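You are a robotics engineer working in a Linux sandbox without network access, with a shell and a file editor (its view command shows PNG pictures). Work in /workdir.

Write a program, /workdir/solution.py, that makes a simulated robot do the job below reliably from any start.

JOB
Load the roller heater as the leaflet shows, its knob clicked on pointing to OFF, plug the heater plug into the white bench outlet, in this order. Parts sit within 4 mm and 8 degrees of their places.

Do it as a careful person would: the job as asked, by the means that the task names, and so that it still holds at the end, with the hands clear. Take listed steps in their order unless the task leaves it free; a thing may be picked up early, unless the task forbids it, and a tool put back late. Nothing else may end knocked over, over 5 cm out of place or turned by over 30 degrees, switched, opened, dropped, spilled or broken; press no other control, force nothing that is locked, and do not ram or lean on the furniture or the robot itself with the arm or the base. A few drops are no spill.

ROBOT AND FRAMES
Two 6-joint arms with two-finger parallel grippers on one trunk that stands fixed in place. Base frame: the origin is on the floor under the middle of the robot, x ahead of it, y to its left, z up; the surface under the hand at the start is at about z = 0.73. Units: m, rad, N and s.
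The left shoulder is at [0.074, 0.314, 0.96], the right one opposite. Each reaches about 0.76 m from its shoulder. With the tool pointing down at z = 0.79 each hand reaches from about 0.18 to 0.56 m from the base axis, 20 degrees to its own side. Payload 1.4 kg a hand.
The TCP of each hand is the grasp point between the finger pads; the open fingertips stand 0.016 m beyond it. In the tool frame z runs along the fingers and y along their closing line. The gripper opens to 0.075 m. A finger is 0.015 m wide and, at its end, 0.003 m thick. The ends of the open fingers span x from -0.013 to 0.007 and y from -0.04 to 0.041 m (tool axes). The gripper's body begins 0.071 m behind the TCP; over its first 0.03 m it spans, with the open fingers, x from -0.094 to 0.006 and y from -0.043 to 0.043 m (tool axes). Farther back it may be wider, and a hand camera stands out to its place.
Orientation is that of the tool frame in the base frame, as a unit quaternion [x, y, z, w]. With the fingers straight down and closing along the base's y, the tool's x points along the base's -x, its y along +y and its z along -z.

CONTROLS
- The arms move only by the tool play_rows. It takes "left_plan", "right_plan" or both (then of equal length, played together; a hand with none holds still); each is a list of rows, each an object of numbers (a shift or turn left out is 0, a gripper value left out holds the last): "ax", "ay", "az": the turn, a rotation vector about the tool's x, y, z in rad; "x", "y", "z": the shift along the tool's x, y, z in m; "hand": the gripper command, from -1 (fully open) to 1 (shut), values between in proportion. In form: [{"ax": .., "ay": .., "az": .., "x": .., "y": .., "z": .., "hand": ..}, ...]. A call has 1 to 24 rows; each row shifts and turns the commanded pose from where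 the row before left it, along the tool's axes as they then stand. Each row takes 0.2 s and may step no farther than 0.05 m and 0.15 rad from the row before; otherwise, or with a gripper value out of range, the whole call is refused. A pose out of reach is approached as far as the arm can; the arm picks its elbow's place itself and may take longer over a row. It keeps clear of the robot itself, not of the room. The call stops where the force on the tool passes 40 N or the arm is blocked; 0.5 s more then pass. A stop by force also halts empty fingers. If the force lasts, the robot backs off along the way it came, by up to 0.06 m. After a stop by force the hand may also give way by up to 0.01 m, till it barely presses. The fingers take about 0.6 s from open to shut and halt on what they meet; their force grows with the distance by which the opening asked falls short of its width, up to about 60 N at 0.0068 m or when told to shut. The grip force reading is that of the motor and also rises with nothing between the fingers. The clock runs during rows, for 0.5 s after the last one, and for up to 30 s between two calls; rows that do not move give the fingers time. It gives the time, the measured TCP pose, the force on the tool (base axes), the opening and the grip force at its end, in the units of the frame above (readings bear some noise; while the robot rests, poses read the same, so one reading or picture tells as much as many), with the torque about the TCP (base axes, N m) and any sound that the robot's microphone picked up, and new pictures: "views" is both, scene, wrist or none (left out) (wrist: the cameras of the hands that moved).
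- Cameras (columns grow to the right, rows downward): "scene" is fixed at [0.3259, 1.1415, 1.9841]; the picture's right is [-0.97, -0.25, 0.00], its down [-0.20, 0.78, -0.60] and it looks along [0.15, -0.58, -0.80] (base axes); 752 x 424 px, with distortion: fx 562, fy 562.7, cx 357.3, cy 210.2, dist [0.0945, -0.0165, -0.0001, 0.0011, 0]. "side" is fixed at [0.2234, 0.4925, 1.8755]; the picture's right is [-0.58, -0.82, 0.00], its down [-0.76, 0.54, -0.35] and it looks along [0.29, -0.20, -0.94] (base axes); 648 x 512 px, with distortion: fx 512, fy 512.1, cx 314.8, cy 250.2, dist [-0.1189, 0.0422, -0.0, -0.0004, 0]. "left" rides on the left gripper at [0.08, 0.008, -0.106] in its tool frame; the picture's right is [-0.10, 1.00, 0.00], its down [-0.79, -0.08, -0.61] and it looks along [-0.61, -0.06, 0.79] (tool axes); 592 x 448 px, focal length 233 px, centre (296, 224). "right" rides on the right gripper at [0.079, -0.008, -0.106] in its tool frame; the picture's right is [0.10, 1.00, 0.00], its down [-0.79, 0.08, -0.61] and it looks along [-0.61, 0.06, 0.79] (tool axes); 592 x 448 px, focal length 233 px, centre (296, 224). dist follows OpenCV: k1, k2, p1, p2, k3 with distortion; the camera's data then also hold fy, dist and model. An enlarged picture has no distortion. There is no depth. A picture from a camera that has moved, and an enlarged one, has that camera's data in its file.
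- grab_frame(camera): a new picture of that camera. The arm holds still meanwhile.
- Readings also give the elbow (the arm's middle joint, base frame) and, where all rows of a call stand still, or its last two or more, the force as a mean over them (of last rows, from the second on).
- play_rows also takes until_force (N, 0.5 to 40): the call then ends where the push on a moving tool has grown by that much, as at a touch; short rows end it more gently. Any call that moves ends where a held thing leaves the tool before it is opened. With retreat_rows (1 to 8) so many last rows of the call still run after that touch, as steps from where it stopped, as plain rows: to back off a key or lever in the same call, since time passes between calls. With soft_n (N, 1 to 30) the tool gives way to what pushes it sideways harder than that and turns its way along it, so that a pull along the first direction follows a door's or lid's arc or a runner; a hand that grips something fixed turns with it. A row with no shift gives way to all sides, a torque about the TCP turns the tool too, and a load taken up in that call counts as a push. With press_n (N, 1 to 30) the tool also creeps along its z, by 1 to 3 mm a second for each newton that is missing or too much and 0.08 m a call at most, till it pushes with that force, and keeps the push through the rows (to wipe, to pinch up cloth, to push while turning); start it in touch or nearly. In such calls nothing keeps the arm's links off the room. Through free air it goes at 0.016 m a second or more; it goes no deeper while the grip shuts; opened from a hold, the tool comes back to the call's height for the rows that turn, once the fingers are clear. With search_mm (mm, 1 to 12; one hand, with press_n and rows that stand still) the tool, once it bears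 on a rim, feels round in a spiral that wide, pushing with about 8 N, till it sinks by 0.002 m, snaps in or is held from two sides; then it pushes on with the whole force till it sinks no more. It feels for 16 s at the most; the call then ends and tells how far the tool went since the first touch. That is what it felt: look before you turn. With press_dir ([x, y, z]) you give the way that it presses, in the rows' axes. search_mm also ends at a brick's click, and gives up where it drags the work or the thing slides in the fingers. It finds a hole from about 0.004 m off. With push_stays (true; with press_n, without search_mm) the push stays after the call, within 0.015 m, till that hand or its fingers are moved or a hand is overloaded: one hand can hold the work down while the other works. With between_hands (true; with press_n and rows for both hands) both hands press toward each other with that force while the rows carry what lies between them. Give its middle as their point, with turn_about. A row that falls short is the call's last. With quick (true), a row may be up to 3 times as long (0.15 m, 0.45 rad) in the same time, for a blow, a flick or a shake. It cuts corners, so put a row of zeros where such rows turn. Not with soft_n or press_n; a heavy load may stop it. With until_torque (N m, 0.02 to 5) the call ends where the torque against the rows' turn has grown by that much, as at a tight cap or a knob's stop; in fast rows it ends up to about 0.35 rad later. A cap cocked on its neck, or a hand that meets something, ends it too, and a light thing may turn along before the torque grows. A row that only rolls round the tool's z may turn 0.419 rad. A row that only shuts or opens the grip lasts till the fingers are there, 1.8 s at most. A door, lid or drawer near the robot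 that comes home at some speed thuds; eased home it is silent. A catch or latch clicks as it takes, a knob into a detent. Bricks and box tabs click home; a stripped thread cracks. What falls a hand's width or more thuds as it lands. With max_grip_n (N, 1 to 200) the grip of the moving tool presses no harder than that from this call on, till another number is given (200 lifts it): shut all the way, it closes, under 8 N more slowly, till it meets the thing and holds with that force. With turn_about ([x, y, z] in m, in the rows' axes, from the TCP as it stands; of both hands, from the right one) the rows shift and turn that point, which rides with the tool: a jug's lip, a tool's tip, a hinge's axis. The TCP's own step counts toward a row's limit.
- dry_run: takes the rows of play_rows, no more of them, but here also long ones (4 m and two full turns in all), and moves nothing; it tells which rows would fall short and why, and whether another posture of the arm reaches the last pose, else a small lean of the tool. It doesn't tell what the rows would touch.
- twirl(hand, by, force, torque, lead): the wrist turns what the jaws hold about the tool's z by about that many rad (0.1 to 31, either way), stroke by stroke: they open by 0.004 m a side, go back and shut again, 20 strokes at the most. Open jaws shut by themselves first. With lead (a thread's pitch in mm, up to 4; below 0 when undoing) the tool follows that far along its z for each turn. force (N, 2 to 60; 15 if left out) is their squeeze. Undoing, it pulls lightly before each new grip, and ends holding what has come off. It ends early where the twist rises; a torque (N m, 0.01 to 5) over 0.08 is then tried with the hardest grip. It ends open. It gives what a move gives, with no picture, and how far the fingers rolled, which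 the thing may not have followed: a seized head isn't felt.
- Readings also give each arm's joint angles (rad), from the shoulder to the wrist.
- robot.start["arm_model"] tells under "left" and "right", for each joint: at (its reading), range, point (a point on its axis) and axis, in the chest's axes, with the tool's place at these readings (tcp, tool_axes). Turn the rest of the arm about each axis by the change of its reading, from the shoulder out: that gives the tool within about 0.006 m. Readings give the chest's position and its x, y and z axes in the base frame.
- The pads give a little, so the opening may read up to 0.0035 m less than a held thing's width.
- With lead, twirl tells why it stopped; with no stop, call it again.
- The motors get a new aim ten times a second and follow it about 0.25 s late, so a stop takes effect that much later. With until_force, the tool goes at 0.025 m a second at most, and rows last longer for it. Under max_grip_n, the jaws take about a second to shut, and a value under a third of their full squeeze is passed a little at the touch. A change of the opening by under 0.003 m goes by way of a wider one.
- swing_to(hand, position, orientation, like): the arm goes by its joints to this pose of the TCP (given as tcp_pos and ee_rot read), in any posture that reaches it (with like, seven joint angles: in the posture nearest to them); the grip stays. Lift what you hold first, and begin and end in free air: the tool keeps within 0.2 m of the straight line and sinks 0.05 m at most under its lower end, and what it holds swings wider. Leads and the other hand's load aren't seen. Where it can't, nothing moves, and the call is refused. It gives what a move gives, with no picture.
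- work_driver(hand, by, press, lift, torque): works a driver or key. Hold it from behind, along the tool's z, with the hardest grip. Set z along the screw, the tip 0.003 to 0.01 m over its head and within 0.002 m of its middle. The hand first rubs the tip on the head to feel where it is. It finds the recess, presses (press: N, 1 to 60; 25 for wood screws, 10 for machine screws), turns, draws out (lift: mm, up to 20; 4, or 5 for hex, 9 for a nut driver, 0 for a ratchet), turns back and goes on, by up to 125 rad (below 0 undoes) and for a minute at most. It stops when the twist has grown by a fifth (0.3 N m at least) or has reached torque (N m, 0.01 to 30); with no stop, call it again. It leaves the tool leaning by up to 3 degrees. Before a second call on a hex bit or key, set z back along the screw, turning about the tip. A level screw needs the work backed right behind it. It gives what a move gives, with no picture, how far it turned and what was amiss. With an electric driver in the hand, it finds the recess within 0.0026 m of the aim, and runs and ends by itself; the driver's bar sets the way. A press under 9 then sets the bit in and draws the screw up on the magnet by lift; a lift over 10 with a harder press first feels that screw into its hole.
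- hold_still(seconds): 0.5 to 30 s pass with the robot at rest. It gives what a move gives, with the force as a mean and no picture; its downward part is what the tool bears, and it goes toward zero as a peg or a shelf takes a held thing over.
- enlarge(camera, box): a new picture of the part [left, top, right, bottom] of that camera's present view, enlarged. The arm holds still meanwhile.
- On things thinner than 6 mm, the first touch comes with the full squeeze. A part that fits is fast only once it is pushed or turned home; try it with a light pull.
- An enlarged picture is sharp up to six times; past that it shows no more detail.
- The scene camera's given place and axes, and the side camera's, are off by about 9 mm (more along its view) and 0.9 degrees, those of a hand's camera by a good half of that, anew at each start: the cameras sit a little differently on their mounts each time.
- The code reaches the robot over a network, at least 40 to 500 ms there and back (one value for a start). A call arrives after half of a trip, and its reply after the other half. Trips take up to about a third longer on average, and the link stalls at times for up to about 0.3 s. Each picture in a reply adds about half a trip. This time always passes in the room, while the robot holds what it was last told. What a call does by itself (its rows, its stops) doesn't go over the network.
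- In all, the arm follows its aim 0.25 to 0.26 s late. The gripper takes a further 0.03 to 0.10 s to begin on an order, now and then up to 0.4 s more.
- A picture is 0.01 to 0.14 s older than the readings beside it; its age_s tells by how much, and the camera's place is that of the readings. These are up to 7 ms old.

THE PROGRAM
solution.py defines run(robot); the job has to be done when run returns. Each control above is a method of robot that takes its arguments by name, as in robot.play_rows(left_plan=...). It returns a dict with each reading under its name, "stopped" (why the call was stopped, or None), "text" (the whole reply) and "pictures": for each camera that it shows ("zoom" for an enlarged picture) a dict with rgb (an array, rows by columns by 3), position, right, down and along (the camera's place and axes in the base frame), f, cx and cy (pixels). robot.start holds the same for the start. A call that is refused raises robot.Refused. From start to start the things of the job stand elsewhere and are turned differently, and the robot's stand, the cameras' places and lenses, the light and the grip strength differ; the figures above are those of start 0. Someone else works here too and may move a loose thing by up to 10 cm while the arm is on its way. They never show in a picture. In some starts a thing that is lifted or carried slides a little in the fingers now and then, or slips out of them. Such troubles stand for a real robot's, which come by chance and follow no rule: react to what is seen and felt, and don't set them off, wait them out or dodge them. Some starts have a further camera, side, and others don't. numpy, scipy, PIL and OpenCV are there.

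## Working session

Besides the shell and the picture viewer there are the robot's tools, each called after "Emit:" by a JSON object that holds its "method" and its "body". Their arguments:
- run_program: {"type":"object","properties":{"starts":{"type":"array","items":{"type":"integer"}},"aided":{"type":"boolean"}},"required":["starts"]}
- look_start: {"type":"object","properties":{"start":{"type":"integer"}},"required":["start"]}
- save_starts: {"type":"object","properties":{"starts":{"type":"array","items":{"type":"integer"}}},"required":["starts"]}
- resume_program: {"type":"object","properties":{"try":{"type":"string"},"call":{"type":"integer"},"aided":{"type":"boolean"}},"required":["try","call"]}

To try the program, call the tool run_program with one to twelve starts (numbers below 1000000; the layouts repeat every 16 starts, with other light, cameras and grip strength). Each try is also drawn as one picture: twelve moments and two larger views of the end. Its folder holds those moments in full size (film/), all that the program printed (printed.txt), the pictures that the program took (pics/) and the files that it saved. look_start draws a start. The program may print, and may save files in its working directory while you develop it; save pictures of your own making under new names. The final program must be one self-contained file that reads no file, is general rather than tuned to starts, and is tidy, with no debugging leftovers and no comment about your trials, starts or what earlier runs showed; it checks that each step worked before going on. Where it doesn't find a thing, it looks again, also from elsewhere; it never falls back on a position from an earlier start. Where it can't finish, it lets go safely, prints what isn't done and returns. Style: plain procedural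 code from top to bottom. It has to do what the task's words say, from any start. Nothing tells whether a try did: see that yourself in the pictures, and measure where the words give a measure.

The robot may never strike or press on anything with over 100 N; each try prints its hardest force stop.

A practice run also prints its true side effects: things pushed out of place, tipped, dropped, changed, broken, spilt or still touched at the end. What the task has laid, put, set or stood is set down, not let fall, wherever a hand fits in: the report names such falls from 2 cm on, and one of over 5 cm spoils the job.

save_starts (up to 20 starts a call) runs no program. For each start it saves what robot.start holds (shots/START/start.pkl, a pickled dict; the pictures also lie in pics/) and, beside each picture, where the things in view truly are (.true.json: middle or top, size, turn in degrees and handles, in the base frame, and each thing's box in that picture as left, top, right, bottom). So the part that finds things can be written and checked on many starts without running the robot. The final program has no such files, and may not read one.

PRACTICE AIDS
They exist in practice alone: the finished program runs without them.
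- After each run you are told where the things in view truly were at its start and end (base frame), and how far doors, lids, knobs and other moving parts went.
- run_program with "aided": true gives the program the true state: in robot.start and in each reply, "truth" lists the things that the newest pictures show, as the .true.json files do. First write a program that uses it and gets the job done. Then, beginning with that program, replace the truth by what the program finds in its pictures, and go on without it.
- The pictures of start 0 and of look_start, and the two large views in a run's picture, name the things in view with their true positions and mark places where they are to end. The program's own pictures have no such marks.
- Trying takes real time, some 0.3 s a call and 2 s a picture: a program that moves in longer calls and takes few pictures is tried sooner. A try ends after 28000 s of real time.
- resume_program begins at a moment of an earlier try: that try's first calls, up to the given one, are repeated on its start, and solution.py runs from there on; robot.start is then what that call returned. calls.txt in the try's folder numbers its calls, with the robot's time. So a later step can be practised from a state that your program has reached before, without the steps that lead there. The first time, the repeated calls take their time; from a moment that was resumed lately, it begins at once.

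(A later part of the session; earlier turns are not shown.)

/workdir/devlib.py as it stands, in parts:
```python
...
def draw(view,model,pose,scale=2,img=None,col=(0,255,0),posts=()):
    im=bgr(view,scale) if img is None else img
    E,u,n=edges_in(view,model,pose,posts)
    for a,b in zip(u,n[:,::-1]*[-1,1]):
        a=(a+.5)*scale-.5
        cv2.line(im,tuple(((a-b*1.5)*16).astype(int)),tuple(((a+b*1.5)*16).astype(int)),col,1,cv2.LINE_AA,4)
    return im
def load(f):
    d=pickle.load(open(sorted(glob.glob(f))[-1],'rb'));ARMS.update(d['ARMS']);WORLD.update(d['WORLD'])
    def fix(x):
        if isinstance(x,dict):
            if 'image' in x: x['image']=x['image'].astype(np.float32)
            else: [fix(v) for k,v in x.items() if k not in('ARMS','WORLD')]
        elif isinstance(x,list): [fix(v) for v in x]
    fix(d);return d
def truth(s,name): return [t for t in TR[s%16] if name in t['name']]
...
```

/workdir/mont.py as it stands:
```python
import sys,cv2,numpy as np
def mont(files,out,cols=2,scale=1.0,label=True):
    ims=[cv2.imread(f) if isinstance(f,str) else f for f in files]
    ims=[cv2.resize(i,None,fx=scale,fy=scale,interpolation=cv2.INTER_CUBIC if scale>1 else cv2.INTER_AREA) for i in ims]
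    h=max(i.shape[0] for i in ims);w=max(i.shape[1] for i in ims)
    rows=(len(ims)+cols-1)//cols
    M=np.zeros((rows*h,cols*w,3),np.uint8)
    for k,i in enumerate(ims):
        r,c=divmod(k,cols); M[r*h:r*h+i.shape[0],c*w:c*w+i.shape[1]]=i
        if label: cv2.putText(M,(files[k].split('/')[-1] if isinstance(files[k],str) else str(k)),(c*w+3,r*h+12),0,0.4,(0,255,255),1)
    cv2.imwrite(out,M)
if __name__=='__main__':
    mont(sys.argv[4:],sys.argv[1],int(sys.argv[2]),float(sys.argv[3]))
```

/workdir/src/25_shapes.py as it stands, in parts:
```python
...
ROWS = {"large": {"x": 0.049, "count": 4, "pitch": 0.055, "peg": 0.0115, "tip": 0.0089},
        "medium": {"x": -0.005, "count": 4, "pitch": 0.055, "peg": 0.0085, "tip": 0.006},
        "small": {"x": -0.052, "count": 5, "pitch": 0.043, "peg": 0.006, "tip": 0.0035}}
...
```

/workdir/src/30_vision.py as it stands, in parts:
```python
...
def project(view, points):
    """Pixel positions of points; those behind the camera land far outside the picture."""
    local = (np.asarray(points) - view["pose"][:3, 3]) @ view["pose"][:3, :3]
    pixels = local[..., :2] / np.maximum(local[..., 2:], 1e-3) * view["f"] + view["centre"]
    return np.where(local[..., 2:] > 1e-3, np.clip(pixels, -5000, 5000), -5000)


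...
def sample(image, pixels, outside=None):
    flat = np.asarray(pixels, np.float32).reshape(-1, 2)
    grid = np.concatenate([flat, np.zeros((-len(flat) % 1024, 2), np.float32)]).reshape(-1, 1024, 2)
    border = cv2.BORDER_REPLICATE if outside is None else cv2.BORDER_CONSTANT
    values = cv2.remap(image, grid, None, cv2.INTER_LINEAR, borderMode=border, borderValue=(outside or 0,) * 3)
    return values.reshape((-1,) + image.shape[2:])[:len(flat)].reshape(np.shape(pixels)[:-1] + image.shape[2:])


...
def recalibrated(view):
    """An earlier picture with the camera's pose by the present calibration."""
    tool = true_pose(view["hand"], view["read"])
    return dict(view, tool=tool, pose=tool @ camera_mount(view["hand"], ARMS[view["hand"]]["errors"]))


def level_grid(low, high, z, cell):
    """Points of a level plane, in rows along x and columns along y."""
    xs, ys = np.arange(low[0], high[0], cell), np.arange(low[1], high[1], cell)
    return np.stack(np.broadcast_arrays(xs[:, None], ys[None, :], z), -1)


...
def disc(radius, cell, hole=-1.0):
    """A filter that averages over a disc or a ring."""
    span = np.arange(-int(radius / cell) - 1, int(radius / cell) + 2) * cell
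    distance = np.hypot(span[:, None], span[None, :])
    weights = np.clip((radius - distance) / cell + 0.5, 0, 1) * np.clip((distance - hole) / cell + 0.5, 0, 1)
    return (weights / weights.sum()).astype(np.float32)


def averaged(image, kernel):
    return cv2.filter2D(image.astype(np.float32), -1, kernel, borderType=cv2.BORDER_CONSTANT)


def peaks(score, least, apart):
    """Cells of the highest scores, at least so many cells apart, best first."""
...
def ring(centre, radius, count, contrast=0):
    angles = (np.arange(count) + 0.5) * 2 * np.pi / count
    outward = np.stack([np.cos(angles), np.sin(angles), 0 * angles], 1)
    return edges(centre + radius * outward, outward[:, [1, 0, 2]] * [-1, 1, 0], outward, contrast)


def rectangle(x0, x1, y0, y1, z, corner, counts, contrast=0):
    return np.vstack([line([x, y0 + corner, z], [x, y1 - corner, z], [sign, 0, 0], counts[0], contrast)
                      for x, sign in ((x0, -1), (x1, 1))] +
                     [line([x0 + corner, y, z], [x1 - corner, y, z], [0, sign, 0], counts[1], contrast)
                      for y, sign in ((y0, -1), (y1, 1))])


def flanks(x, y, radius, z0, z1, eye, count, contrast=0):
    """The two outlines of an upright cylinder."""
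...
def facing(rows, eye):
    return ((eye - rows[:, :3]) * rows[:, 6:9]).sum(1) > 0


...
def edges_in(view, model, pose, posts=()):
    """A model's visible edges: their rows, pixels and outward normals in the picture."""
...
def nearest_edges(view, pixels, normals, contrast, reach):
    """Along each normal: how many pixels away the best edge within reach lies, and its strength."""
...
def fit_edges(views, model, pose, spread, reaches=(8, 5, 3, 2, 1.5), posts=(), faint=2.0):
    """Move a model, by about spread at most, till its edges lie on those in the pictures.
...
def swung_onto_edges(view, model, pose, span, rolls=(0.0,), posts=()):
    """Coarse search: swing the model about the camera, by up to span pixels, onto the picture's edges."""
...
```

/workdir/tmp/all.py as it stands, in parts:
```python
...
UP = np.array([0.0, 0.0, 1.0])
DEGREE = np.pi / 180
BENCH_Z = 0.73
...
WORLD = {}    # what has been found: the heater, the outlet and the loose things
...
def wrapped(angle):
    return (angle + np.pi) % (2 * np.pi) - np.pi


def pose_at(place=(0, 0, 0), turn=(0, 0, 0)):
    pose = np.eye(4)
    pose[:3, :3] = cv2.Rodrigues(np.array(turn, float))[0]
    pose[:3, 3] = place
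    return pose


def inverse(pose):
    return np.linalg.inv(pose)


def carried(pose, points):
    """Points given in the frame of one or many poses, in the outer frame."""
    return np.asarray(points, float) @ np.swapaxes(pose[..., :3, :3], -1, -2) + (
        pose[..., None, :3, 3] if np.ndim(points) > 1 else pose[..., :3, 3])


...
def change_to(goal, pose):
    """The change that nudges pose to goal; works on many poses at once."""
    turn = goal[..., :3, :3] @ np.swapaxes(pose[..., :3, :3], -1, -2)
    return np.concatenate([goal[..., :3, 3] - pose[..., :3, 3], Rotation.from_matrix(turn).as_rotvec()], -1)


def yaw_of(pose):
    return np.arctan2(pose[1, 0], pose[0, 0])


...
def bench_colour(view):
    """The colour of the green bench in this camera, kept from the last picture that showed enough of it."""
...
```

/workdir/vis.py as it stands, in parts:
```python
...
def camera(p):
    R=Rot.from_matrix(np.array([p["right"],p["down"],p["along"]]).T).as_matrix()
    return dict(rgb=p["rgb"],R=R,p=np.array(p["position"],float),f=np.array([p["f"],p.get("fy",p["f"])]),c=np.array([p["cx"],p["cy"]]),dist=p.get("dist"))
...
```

View /workdir/tmp/a.png

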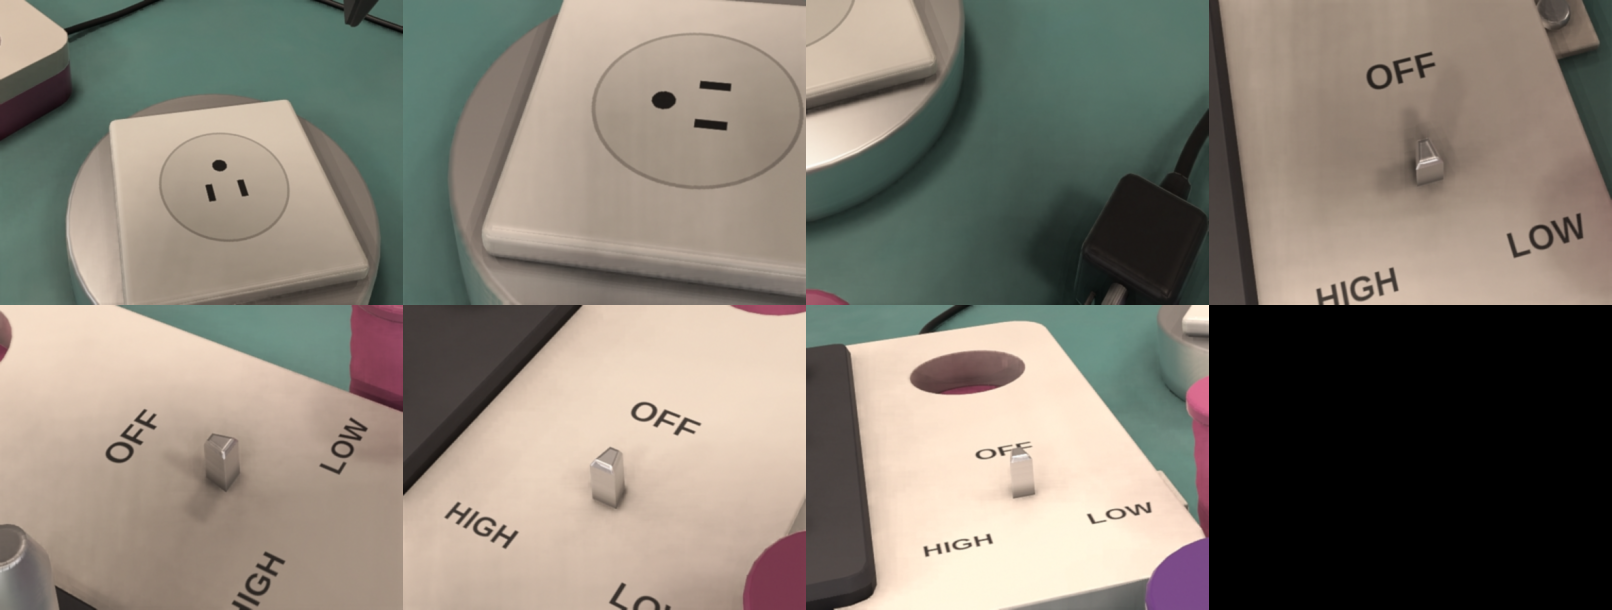

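View /workdir/tmp/b.png

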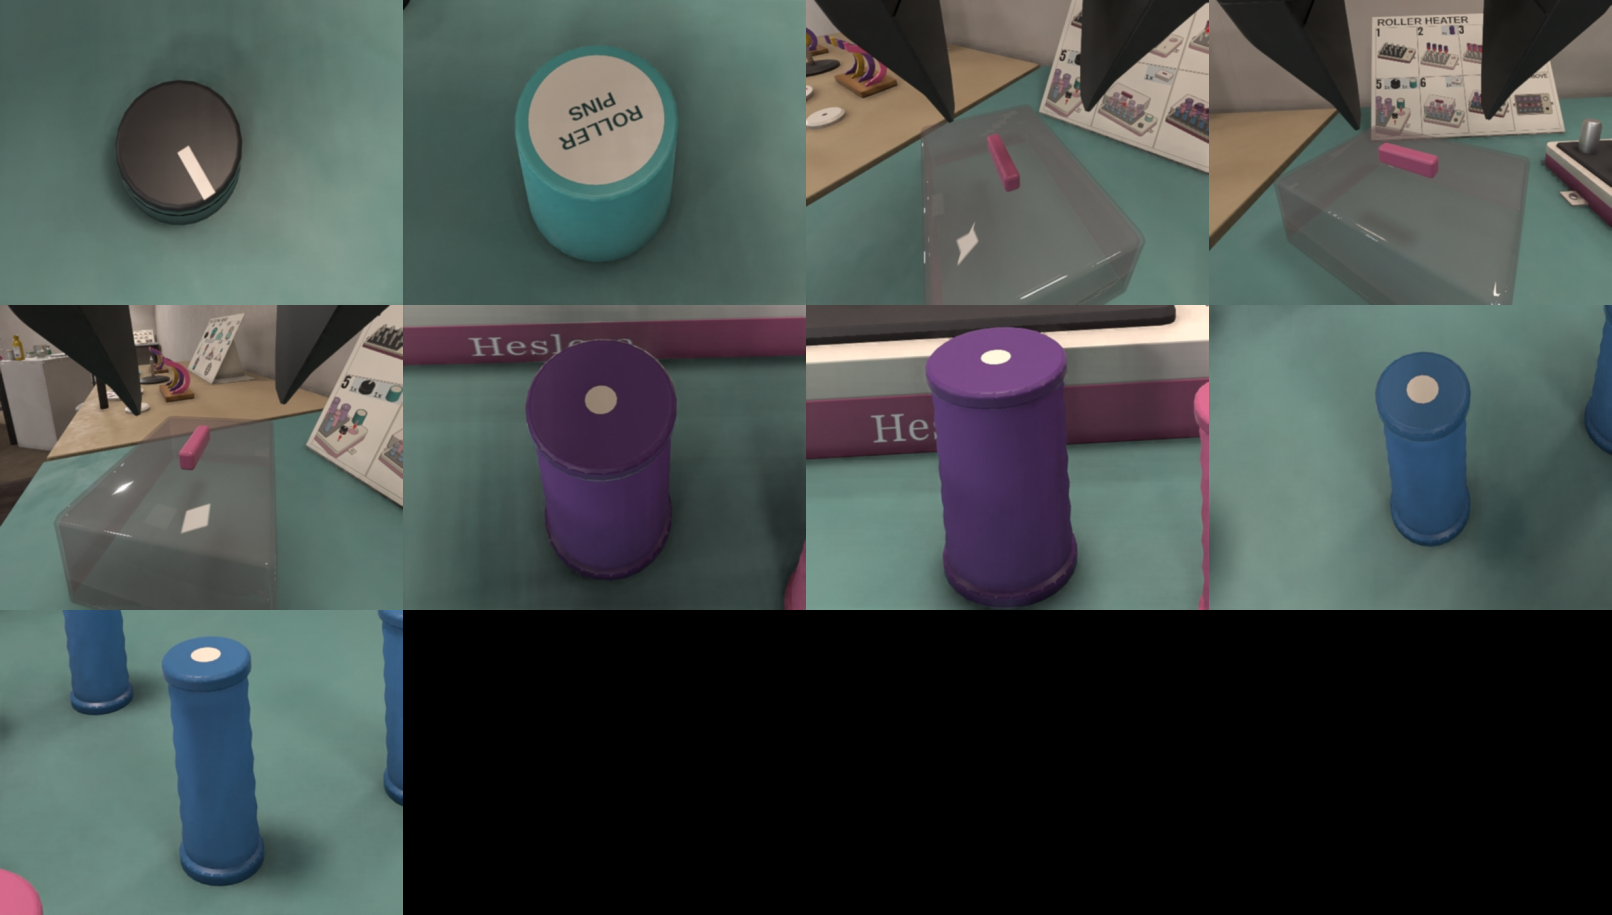

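```bash
cd /workdir; cat >> devlib.py <<'E'
def shape_fit(groups,make,H,names,reaches=(8,6,4,3,2,2),sig=.003,faint=2.):
    """groups: dicts view,pose,spread ; make(H)->model whose row count doesn't depend on small changes of H"""
    H=dict(H)
    for g in groups: g.setdefault('start',g['pose'])
    for reach in reaches:
        M=make(H);Ms=[make({**H,k:H[k]+1e-6}) for k in names];As=np.eye(len(names))/sig**2;bs=np.zeros(len(names))
        for g in groups:
            v=g['view'];pose,g['share'],A=fit_edges([v],M,g['pose'],g['spread'],(reach,),g.get('posts',()),faint);g['pose']=pose
            if g['share']<.15: continue
            eye=carried(inverse(pose),v['pose'][:3,3]);E=M(eye);rows,u,n=edges_in(v,M,pose,g.get('posts',()))
            keys={tuple(r):i for i,r in enumerate(E)};idx=[keys[tuple(r)] for r in rows]
            off,st=nearest_edges(v,u,n,rows[:,9],reach);X=carried(pose,rows[:,:3])
            G=np.stack([((project(v,X+1e-5*e)-u)*n).sum(1)/1e-5 for e in np.eye(3)],1)
            Js=[]
            for m in Ms:
                E2=m(eye);Js.append((G*((E2[idx,:3]-rows[:,:3])@pose[:3,:3].T)).sum(1)/1e-6 if len(E2)==len(E) else np.zeros(len(rows)))
            Js=np.stack(Js,1);Js[np.abs(Js)>5e4]=0;J=np.hstack([G,np.cross(X-pose[:3,3],G),Js]);s=max(.5,reach/3)
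            w=np.clip((st-faint)/(3*faint),0,1)/(1+(off/s)**2)**2/(2*s)**2
            A=J.T@(J*w[:,None]);b=J.T@(w*off);P=np.diag(1/np.array(g['spread'])**2);A[:6,:6]+=P;b[:6]-=P@change_to(pose,g['start'])
            K=np.linalg.solve(A[:6,:6],A[:6,6:]);As+=A[6:,6:]-A[6:,:6]@K;bs+=b[6:]-K.T@b[:6]
        for k,x in zip(names,np.linalg.solve(As,bs)): H[k]+=x
    print(np.round([g['share'] for g in groups],2),{k:round(float(H[k])*1e3,2) for k in names})
    return H
def closeups(name):
    for s in (2,9,12,15):
        d=load(f'runs/009_start{s}/d*close.pkl')
        for v in d['close'][name]:
            if v: yield s,v
def crop(im,v,c,r,scale):
    u=project(v,c)*scale;h=int(r*v['f']/np.linalg.norm(c-v['pose'][:3,3])*scale);im=np.pad(im,((h,h),(h,h),(0,0)));x,y=np.clip(u.astype(int),0,np.array(im.shape[1::-1])-2*h)
    return cv2.resize(im[y:y+2*h,x:x+2*h],(300,300),interpolation=cv2.INTER_AREA)[::-1,::-1]
E
cat > t1.py <<'E'
exec(open('devlib.py').read())
def mk(H):
    def m(eye):
        top=ring([0,0,H['h']],H['R'],24);foot=ring([0,0,H['z0']],H['R'],24)
        return np.vstack([top[~facing(top,eye)],foot[facing(foot,eye)],ring([0,0,H['zd']],H['d'],10,-1),flanks(0,0,H['B'],.008,H['h']-.008,eye,12)])
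    return m
ims=[]
for kind,R,B,h,d in(('large',.018,.0165,.062,.004),('medium',.0145,.013,.062,.004),('small',.0115,.01,.062,.004),('pot',.02,.02,.044,.017)):
    G=[];H=dict(h=h-.0005,R=R,B=B,z0=.0005,zd=h,d=d)
    for s,v in closeups(kind):
        c=min((np.array(t['centre']) for t in truth(s,kind)),key=lambda c:np.hypot(c[0]-.4,c[1]-.3));p0=pose_at((*c[:2],.73))
        p=swung_onto_edges(v,mk(H),p0,40);p=pose_at(p[:3,3]);G.append(dict(view=v,pose=p,spread=[.002,.002,.002,.004,.004,1e-4],p0=p0))
    H=shape_fit(G,mk,H,['R','B','z0','h','d']);print(np.array([g['pose'][:3,3]-g['p0'][:3,3] for g in G]).T*1e3)
    ims+=[crop(draw(g['view'],mk(H),g['pose'],1),g['view'],carried(g['pose'],[0,0,h/2]),.04,1) for g in G[:5]]
mont(ims,'tmp/a.png',5,1,False)
E
python3 t1.py
```

```text
[0.5  0.86 0.45 0.74 0.48 0.55 0.81 0.84] {'R': 18.55, 'B': 17.58, 'z0': 0.43, 'h': 61.28, 'd': 4.0}
[[ 0.538 -2.074 -0.594 -3.229 -3.479 -3.39   5.674  2.502]
 [-1.909 -0.055  0.33   1.666  1.179  1.389  0.48   1.606]
 [ 0.579  1.076 -1.292  0.794 -2.179 -0.292  1.037  0.047]]
[0.84 0.88 0.57 0.79 0.62 0.62 0.93 0.76] {'R': 14.72, 'B': 13.68, 'z0': -0.1, 'h': 61.18, 'd': 3.96}
[[-0.224 -2.499 -0.204 -2.185 -4.967 -3.533  6.202  5.24 ]
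 [ 1.286  1.285 -0.773  0.131  4.361  4.163  0.385  1.319]
 [ 1.316 -0.457 -0.679  0.599 -0.195 -0.024  0.896 -0.344]]
[0.83 0.97 0.5  0.64 0.78 0.57 0.78 0.95] {'R': 11.75, 'B': 10.64, 'z0': 0.01, 'h': 61.25, 'd': 3.97}
[[-0.229 -1.501 -2.246 -3.173 -6.105 -2.227  6.094  4.508]
 [-0.309  0.918 -3.812 -3.035 -0.232 -1.184  2.485  3.66 ]
 [ 1.623 -0.018  0.614  1.547  1.257 -0.839  1.418 -0.056]]
[0.81 0.86 0.52 0.33] {'R': 19.79, 'B': 19.9, 'z0': 1.73, 'h': 43.33, 'd': 16.62}
[[-1.165 -1.798 -6.889  6.05 ]
 [ 3.51   1.821  6.941  2.397]
 [ 1.482  0.761 -2.878  3.436]]
```

View /workdir/tmp/a.png

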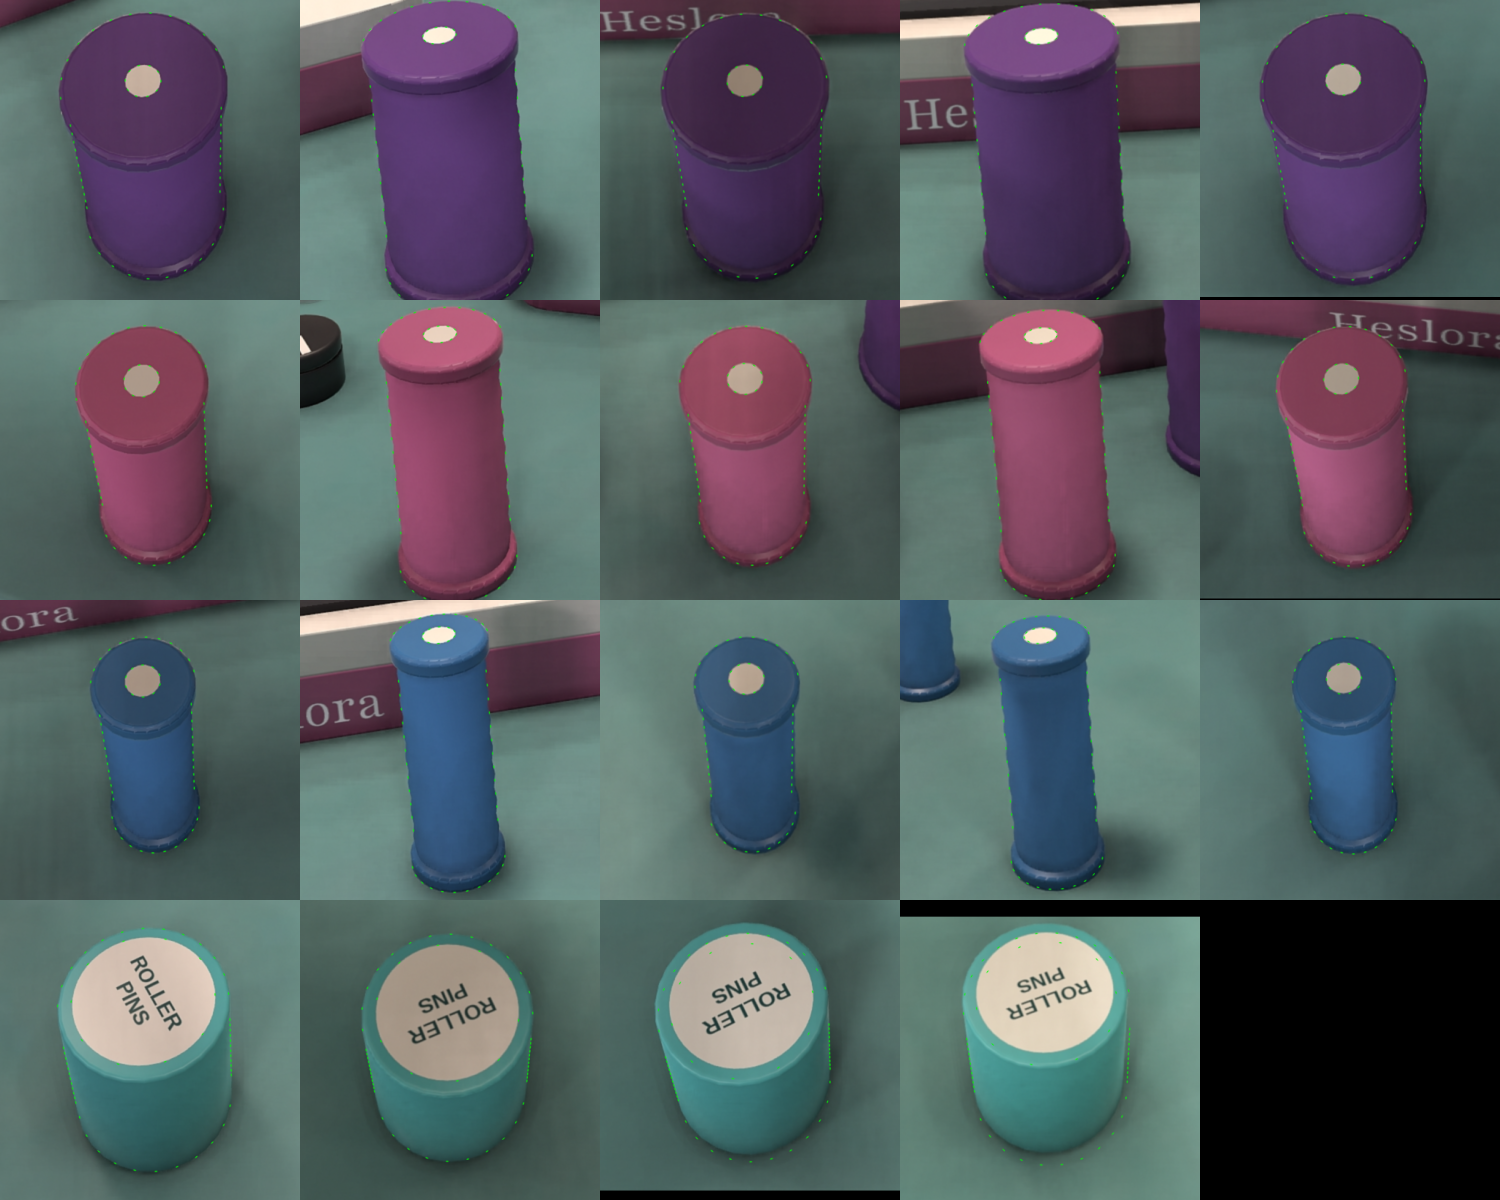

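```bash
cd /workdir; cat >> src/25_shapes.py <<'E'
# Round things, each in a frame at the middle of its foot: radius and height.
ROUND = {"large": (0.0187, 0.062), "medium": (0.0148, 0.062), "small": (0.0118, 0.062),
         "pot": (0.02, 0.044), "knob": (0.015, 0.018)}
COUNTS = {"large": 4, "medium": 4, "small": 5, "pot": 1, "knob": 1, "cover": 1, "plug": 1}
POINTER = (0.001, 0.014, 0.0015)


def round_edges(kind, eye):
    radius, height = ROUND[kind]
    top, foot = ring([0, 0, height - 0.0007], radius - 0.0001, 28), ring([0, 0, 0.0003], radius - 0.0001, 28)
    rows = [top[facing(top, eye) == (eye[2] < height)], foot[facing(foot, eye) == (eye[2] > 0)]]
    if kind in ROWS:
        rows.append(flanks(0, 0, radius - 0.0011, 0.008, height - 0.008, eye, 12))
    else:
        rows.append(flanks(0, 0, radius, 0.002, height - 0.002, eye, 8))
    if eye[2] > height + 0.01:
        if kind == "knob":
            rows.append(rectangle(*POINTER[:2], -POINTER[2], POINTER[2], height, 0.0005, (2, 10), -1))
        else:
            rows.append(ring([0, 0, height], 0.0166, 32, -1) if kind == "pot" else ring([0, 0, height], 0.004, 10, -1))
    return np.vstack(rows)


def model_of(kind):
    return lambda eye: round_edges(kind, eye)


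E
cat > src/42_find.py <<'E'
# ---------------------------------------------------------------- finding the loose things

def colours_of(view):
    """Masks of the colours in a picture, judged against the bench's, and its brightness."""
    if "colours" not in view:
        logs = np.log(view["image"] + 2) - np.log(bench_colour(view) + 2).astype(np.float32)
        red, blue, light = logs[..., 0] - logs[..., 1], logs[..., 2] - logs[..., 1], logs[..., 1]
        grey = (red > 0.13) & (red < 0.6) & (blue > -0.2) & (blue < 0.28)
        masks = {"large": (red > 0.38) & (blue > 0.28) & (blue > 0.58 * red),
                 "medium": (red > 0.55) & (blue > 0.1) & (blue < 0.58 * red),
                 "small": (red < 0.2) & (blue > 0.18), "bench": (np.abs(red) < 0.13) & (np.abs(blue) < 0.1),
                 "white": grey & (light > 0.1), "black": grey & (light < -0.25) | (light < -0.9) & (blue < 0.3),
                 "light": light, "seen": view["mask"] == 0}
        view["colours"] = {name: mask.astype(np.float32) for name, mask in masks.items()}
    return view["colours"]


def flat_colours(view, grid, *names):
    pixels = project(view, grid).astype(np.float32)
    return [sample(colours_of(view)[name], pixels, outside=0) for name in names]


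def bench_grid(view, height, cell, reach=0.42):
    """A level grid over the part of the bench that is near the camera."""
    eye = view["pose"][:2, 3]
    return level_grid(np.maximum(eye - reach, (0.18, -0.45)), np.minimum(eye + reach, (0.92, 0.92)),
                      BENCH_Z + height, cell)


def well_seen(view, points):
    """Which points the camera sees from near enough and steeply enough to tell what stands there."""
    sight = points - view["pose"][:3, 3]
    distance = np.linalg.norm(sight, axis=-1)
    return (distance < 0.45) & (-sight[..., 2] > 1.9 * distance ** 2) & (-sight[..., 2] > 0.2 * distance)


def standing_rollers(view):
    """Kinds and rough poses of rollers, by the white dot in a coloured top."""
    cell = 0.002
    grid = bench_grid(view, ROUND["large"][1], cell)
    light, seen, *masks = flat_colours(view, grid, "light", "seen", *ROWS)
    dot = averaged(light, disc(0.003, cell)) - averaged(light, disc(0.01, cell, 0.006))
    dot = np.clip(dot / 0.3, 0, 1) + 0.1 * dot
    dot *= (averaged(seen, disc(0.01, cell)) > 0.9) & well_seen(view, grid)
    scores = np.array([dot * averaged(mask, disc(ROUND[kind][0] - 0.002, cell, 0.0065))
                       for kind, mask in zip(ROWS, masks)])
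    return [(list(ROWS)[scores[:, i, j].argmax()], pose_at((*grid[i, j, :2], BENCH_Z)))
            for i, j in peaks(scores.max(0), 0.4, 0.02 / cell)]


def standing_pots(view):
    """Rough poses of the pot, by its round white label."""
    cell = 0.002
    grid = bench_grid(view, ROUND["pot"][1], cell)
    white, seen = flat_colours(view, grid, "white", "seen")
    score = averaged(white, disc(0.016, cell)) - 1.5 * averaged(white, disc(0.024, cell, 0.018))
    score *= (averaged(seen, disc(0.022, cell)) > 0.95) & well_seen(view, grid)
    return [("pot", pose_at((*grid[cell][:2], BENCH_Z))) for cell in peaks(score, 0.45, 0.03 / cell)]


def pointer_yaw(view, pose):
    """Where the white line on the top of a knob points, and how much brighter than the rest of it it is."""
    angles, radii = np.meshgrid(np.arange(0, 360, 3) * DEGREE, np.linspace(0.005, 0.0115, 5), indexing="ij")
    points = np.stack([radii * np.cos(angles), radii * np.sin(angles), 0 * radii + ROUND["knob"][1]], -1)
    light = flat_colours(view, carried(pose, points.reshape(-1, 3)), "light")[0].reshape(radii.shape).mean(1)
    light = sum(np.roll(light, k) for k in range(-2, 3)) / 5
    return angles[light.argmax(), 0], light.max() - np.median(light)


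def dark_lumps(view, height, radius):
    """Places on the bench where something black of this size stands."""
    cell = 0.002
    grid = bench_grid(view, height, cell)
    top, seen = flat_colours(view, grid, "black", "seen")
    lump = np.minimum(top, flat_colours(view, grid - (height - 0.002) * UP, "black")[0])
    score = averaged(top + lump, disc(radius, cell)) / 2 - 1.5 * averaged(lump, disc(radius + 0.014, cell, radius + 0.006))
    score *= (averaged(seen, disc(radius + 0.008, cell)) > 0.95) & well_seen(view, grid)
    return [pose_at((*grid[cell][:2], BENCH_Z)) for cell in peaks(score, 0.45, 0.03 / cell)]


def standing_knobs(view):
    found = []
    for pose in dark_lumps(view, ROUND["knob"][1], 0.014):
        yaw, contrast = pointer_yaw(view, pose)
        if contrast > 0.4:
            found.append(("knob", pose @ pose_at(turn=yaw * UP)))
    return found


def posts(but=None):
    """The upright round things, as far as they hide others."""
    return [(*thing["pose"][:2, 3], ROUND[thing["kind"]][0], thing["pose"][2, 3],
             thing["pose"][2, 3] + ROUND[thing["kind"]][1])
            for thing in WORLD["things"] if thing is not but and thing["kind"] in ROUND and thing["pose"][2, 2] > 0.9]


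def pixels_for(view, place, length):
    return length * view["f"] / np.linalg.norm(place - view["pose"][:3, 3])


def fit_thing(view, kind, pose, spread, search=0.004, but=None):
    """Fit a thing's edges from a pose that is off by search at most. Gives the pose and the share of edges met."""
    widest = max(pixels_for(view, pose[:3, 3], search), 3)
    reaches = np.geomspace(widest, 1.5, 2 + int(np.log(widest / 1.5) / 0.45))
    return fit_edges([view], model_of(kind), pose, spread, reaches, posts(but))[:2]


E
cat > t1.py <<'E'
exec(open('devlib.py').read())
import collections
for s in (2,9,12,15):
    d=load(f'runs/009_start{s}/d*survey.pkl');R=collections.defaultdict(list);bad=[];t0=time.time()
    for k,v in enumerate(d['views']):
        if not v: continue
        v=recalibrated(v)
        for kind,p in standing_rollers(v)+standing_pots(v)+standing_knobs(v):
            p2,sh=fit_edges([v],model_of(kind),p,[.003,.003,.0005,1e-4,1e-4,.2],(3,2,1.5))[:2]
            T=truth(s,kind);e=[p2[:2,3]-t['centre'][:2] for t in T];i=int(np.argmin(np.linalg.norm(e,axis=1)))
            if np.linalg.norm(e[i])>.015: bad.append((k,kind,p[:2,3].round(2).tolist(),round(sh,2)))
            else: R[kind,i].append((v['hand']=='right',*e[i]*1e3,sh,wrapped(yaw_of(p2)-T[i]['yaw']*DEGREE)/DEGREE))
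    print(s,round(time.time()-t0,1),'found',len(R),'bad',bad,[len(R[k]) for k in sorted(R)])
    A=np.vstack(list(R.values()))
    for h in(0,1): print('   ',h,A[A[:,0]==h,1:3].mean(0),A[A[:,0]==h,1:3].std(0),np.percentile(A[A[:,0]==h,3],(0,10,50)))
    print('  knob',np.array(R['knob',0])[:,3:].T,'pot',np.array(R['pot',0])[:,3])
E
python3 t1.py
```

```text
2 6.5 found 15 bad [(0, 'medium', [0.59, 0.1], 0.19), (1, 'pot', [0.63, 0.07], 0.2), (2, 'medium', [0.45, 0.11], 0.06), (5, 'large', [0.39, 0.14], 0.19), (5, 'large', [0.43, 0.13], 0.11), (5, 'large', [0.44, 0.15], 0.1), (5, 'large', [0.4, 0.15], 0.24), (6, 'large', [0.42, 0.13], 0.13), (7, 'medium', [0.44, 0.22], 0.26), (7, 'large', [0.41, 0.14], 0.1), (7, 'medium', [0.44, 0.16], 0.14), (8, 'small', [0.34, -0.07], 0.16), (8, 'small', [0.32, -0.1], 0.29), (9, 'large', [0.32, 0.07], 0.06), (9, 'large', [0.36, 0.08], 0.05), (9, 'large', [0.36, 0.1], 0.13), (9, 'large', [0.41, 0.14], 0.02), (9, 'large', [0.38, 0.12], 0.08), (10, 'medium', [0.51, 0.4], 0.21), (11, 'medium', [0.65, 0.53], 0.24), (11, 'medium', [0.66, 0.57], 0.23), (11, 'medium', [0.66, 0.55], 0.21), (13, 'small', [0.44, 0.18], 0.05), (18, 'large', [0.42, 0.09], 0.0), (19, 'large', [0.42, 0.09], 0.05), (19, 'large', [0.43, 0.07], 0.0), (19, 'knob', [0.62, 0.05], 0.25), (19, 'knob', [0.53, 0.06], 0.28), (19, 'knob', [0.59, 0.05], 0.35), (19, 'knob', [0.5, 0.07], 0.22), (20, 'large', [0.32, 0.02], 0.11), (20, 'large', [0.35, 0.02], 0.1), (20, 'large', [0.43, -0.12], 0.06), (20, 'large', [0.37, 0.08], 0.05), (20, 'large', [0.4, 0.06], 0.11), (20, 'small', [0.39, -0.26], 0.1)] [3, 1, 3, 6, 1, 2, 5, 1, 1, 2, 1, 2, 1, 7, 2]
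    0 [0.21  0.372] [2.068 3.554] [0.127 0.263 0.933]
    1 [-3.264 -2.5  ] [2.612 2.504] [0.468 0.673 0.958]
  knob [[   0.147    0.426    0.971]
 [-132.216  121.414   91.432]] pot [0.75  0.855]
9 5.9 found 14 bad [(0, 'pot', [0.65, 0.33], 0.28), (1, 'large', [0.43, 0.25], 0.04), (2, 'medium', [0.43, 0.13], 0.08), (2, 'knob', [0.44, 0.13], 0.12), (3, 'pot', [0.67, 0.38], 0.18), (4, 'medium', [0.43, 0.15], 0.15), (5, 'medium', [0.35, 0.19], 0.06), (5, 'medium', [0.32, 0.19], 0.07), (5, 'medium', [0.33, 0.21], 0.05), (5, 'large', [0.38, 0.17], 0.27), (5, 'large', [0.43, 0.26], 0.08), (5, 'large', [0.41, 0.15], 0.05), (5, 'large', [0.42, 0.18], 0.11), (5, 'medium', [0.36, 0.22], 0.15), (6, 'medium', [0.44, 0.13], 0.18), (6, 'large', [0.4, 0.17], 0.15), (7, 'medium', [0.38, 0.2], 0.14), (7, 'large', [0.38, 0.17], 0.15), (7, 'medium', [0.41, 0.29], 0.18), (7, 'medium', [0.42, 0.15], 0.13), (7, 'large', [0.39, 0.24], 0.11), (7, 'medium', [0.41, 0.21], 0.14), (7, 'medium', [0.4, 0.19], 0.05), (8, 'small', [0.31, 0.02], 0.26), (8, 'pot', [0.39, 0.14], 0.37), (9, 'medium', [0.43, 0.13], 0.29), (9, 'large', [0.4, 0.17], 0.18), (9, 'large', [0.36, 0.15], 0.11), (10, 'medium', [0.47, 0.43], 0.21), (10, 'pot', [0.5, 0.63], 0.34), (11, 'medium', [0.6, 0.63], 0.21), (11, 'pot', [0.52, 0.64], 0.05), (12, 'medium', [0.56, 0.15], 0.39), (13, 'large', [0.41, 0.21], 0.02), (13, 'large', [0.42, 0.23], 0.05), (13, 'large', [0.38, 0.24], 0.07), (14, 'large', [0.44, 0.19], 0.06), (15, 'large', [0.42, 0.24], 0.09), (16, 'large', [0.4, 0.23], 0.06), (16, 'large', [0.37, 0.24], 0.07), (16, 'large', [0.39, 0.22], 0.06), (16, 'large', [0.38, 0.26], 0.09), (17, 'large', [0.36, 0.13], 0.08), (17, 'large', [0.4, 0.12], 0.07), (17, 'medium', [0.37, 0.16], 0.31), (18, 'medium', [0.44, 0.08], 0.15), (18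, 'large', [0.4, 0.1], 0.18), (19, 'medium', [0.47, 0.05], 0.13), (19, 'medium', [0.47, 0.07], 0.15), (19, 'medium', [0.5, 0.05], 0.21), (19, 'medium', [0.45, 0.06], 0.17), (19, 'knob', [0.59, 0.08], 0.26), (20, 'large', [0.52, -0.25], 0.21), (20, 'knob', [0.55, -0.15], 0.44)] [2, 1, 8, 7, 1, 1, 7, 3, 2, 2, 2, 3, 4, 1]
    0 [-1.537  0.159] [0.781 1.958] [0.758 0.806 0.878]
    1 [-2.408 -0.844] [4.509 2.143] [0.079 0.138 0.925]
  knob [[ 0.941  1.   ]
 [85.565 89.382]] pot [0.855 0.868]
12 5.6 found 14 bad [(0, 'pot', [0.68, 0.31], 0.26), (1, 'medium', [0.47, 0.3], 0.06), (1, 'medium', [0.59, 0.17], 0.4), (2, 'large', [0.46, 0.06], 0.07), (2, 'medium', [0.45, 0.31], 0.2), (2, 'medium', [0.45, 0.21], 0.04), (2, 'medium', [0.45, 0.18], 0.08), (3, 'large', [0.5, 0.09], 0.05), (4, 'medium', [0.47, 0.36], 0.11), (4, 'medium', [0.48, 0.38], 0.09), (5, 'medium', [0.45, 0.35], 0.26), (5, 'large', [0.42, 0.21], 0.03), (5, 'large', [0.43, 0.24], 0.02), (5, 'pot', [0.7, 0.4], 0.21), (6, 'medium', [0.43, 0.34], 0.36), (7, 'medium', [0.42, 0.31], 0.19), (7, 'medium', [0.45, 0.3], 0.28), (7, 'medium', [0.45, 0.34], 0.19), (7, 'medium', [0.44, 0.27], 0.07), (8, 'small', [0.38, -0.1], 0.34), (8, 'small', [0.37, -0.08], 0.11), (9, 'medium', [0.42, 0.33], 0.18), (10, 'medium', [0.5, 0.46], 0.13), (10, 'pot', [0.5, 0.65], 0.26), (12, 'medium', [0.59, 0.18], 0.27), (12, 'pot', [0.68, 0.36], 0.29), (12, 'knob', [0.59, 0.21], 0.23), (15, 'medium', [0.45, 0.29], 0.06), (16, 'medium', [0.43, 0.29], 0.08), (16, 'medium', [0.44, 0.27], 0.15), (16, 'medium', [0.44, 0.24], 0.13), (16, 'medium', [0.41, 0.28], 0.02), (16, 'medium', [0.44, 0.21], 0.09), (17, 'large', [0.4, 0.16], 0.04), (17, 'large', [0.41, 0.18], 0.05), (19, 'medium', [0.53, 0.08], 0.19), (19, 'large', [0.46, 0.03], 0.08), (19, 'large',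 [0.49, 0.02], 0.05)] [2, 5, 1, 1, 3, 2, 7, 1, 3, 2, 2, 2, 1, 2]
    0 [-5.297  2.917] [0.975 2.943] [0.371 0.799 0.919]
    1 [-6.632  1.409] [1.838 1.39 ] [0.233 0.677 0.971]
  knob [[ 0.853  0.926]
 [87.927 87.765]] pot [0.789 0.882]
15 6.5 found 15 bad [(0, 'medium', [0.6, 0.17], 0.27), (0, 'medium', [0.67, 0.24], 0.19), (1, 'medium', [0.67, 0.23], 0.21), (2, 'medium', [0.45, 0.24], 0.22), (5, 'large', [0.43, 0.27], 0.1), (5, 'large', [0.39, 0.28], 0.08), (7, 'medium', [0.43, 0.24], 0.19), (7, 'medium', [0.45, 0.32], 0.15), (7, 'medium', [0.44, 0.2], 0.17), (7, 'medium', [0.42, 0.22], 0.24), (7, 'medium', [0.44, 0.28], 0.14), (7, 'medium', [0.45, 0.26], 0.18), (8, 'medium', [0.45, 0.2], 0.23), (8, 'medium', [0.42, 0.22], 0.06), (8, 'knob', [0.48, 0.19], 0.24), (9, 'knob', [0.49, 0.23], 0.21), (10, 'medium', [0.51, 0.45], 0.15), (12, 'medium', [0.6, 0.18], 0.27), (12, 'pot', [0.7, 0.36], 0.34), (14, 'medium', [0.47, 0.16], 0.07), (16, 'medium', [0.44, 0.25], 0.14), (16, 'medium', [0.45, 0.28], 0.15), (18, 'small', [0.43, 0.14], 0.07), (19, 'medium', [0.53, 0.07], 0.15)] [5, 2, 1, 3, 1, 2, 2, 8, 2, 2, 2, 3, 2, 8, 2]
    0 [7.166 1.053] [1.87 2.22] [0.339 0.708 0.956]
    1 [ 6.443 -2.557] [2.072 2.542] [0.042 0.762 0.948]
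  knob [[ 0.956  0.708  1.     0.345  0.897]
 [91.922 86.725 90.777 47.454 96.293]] pot [0.75  0.716]
```

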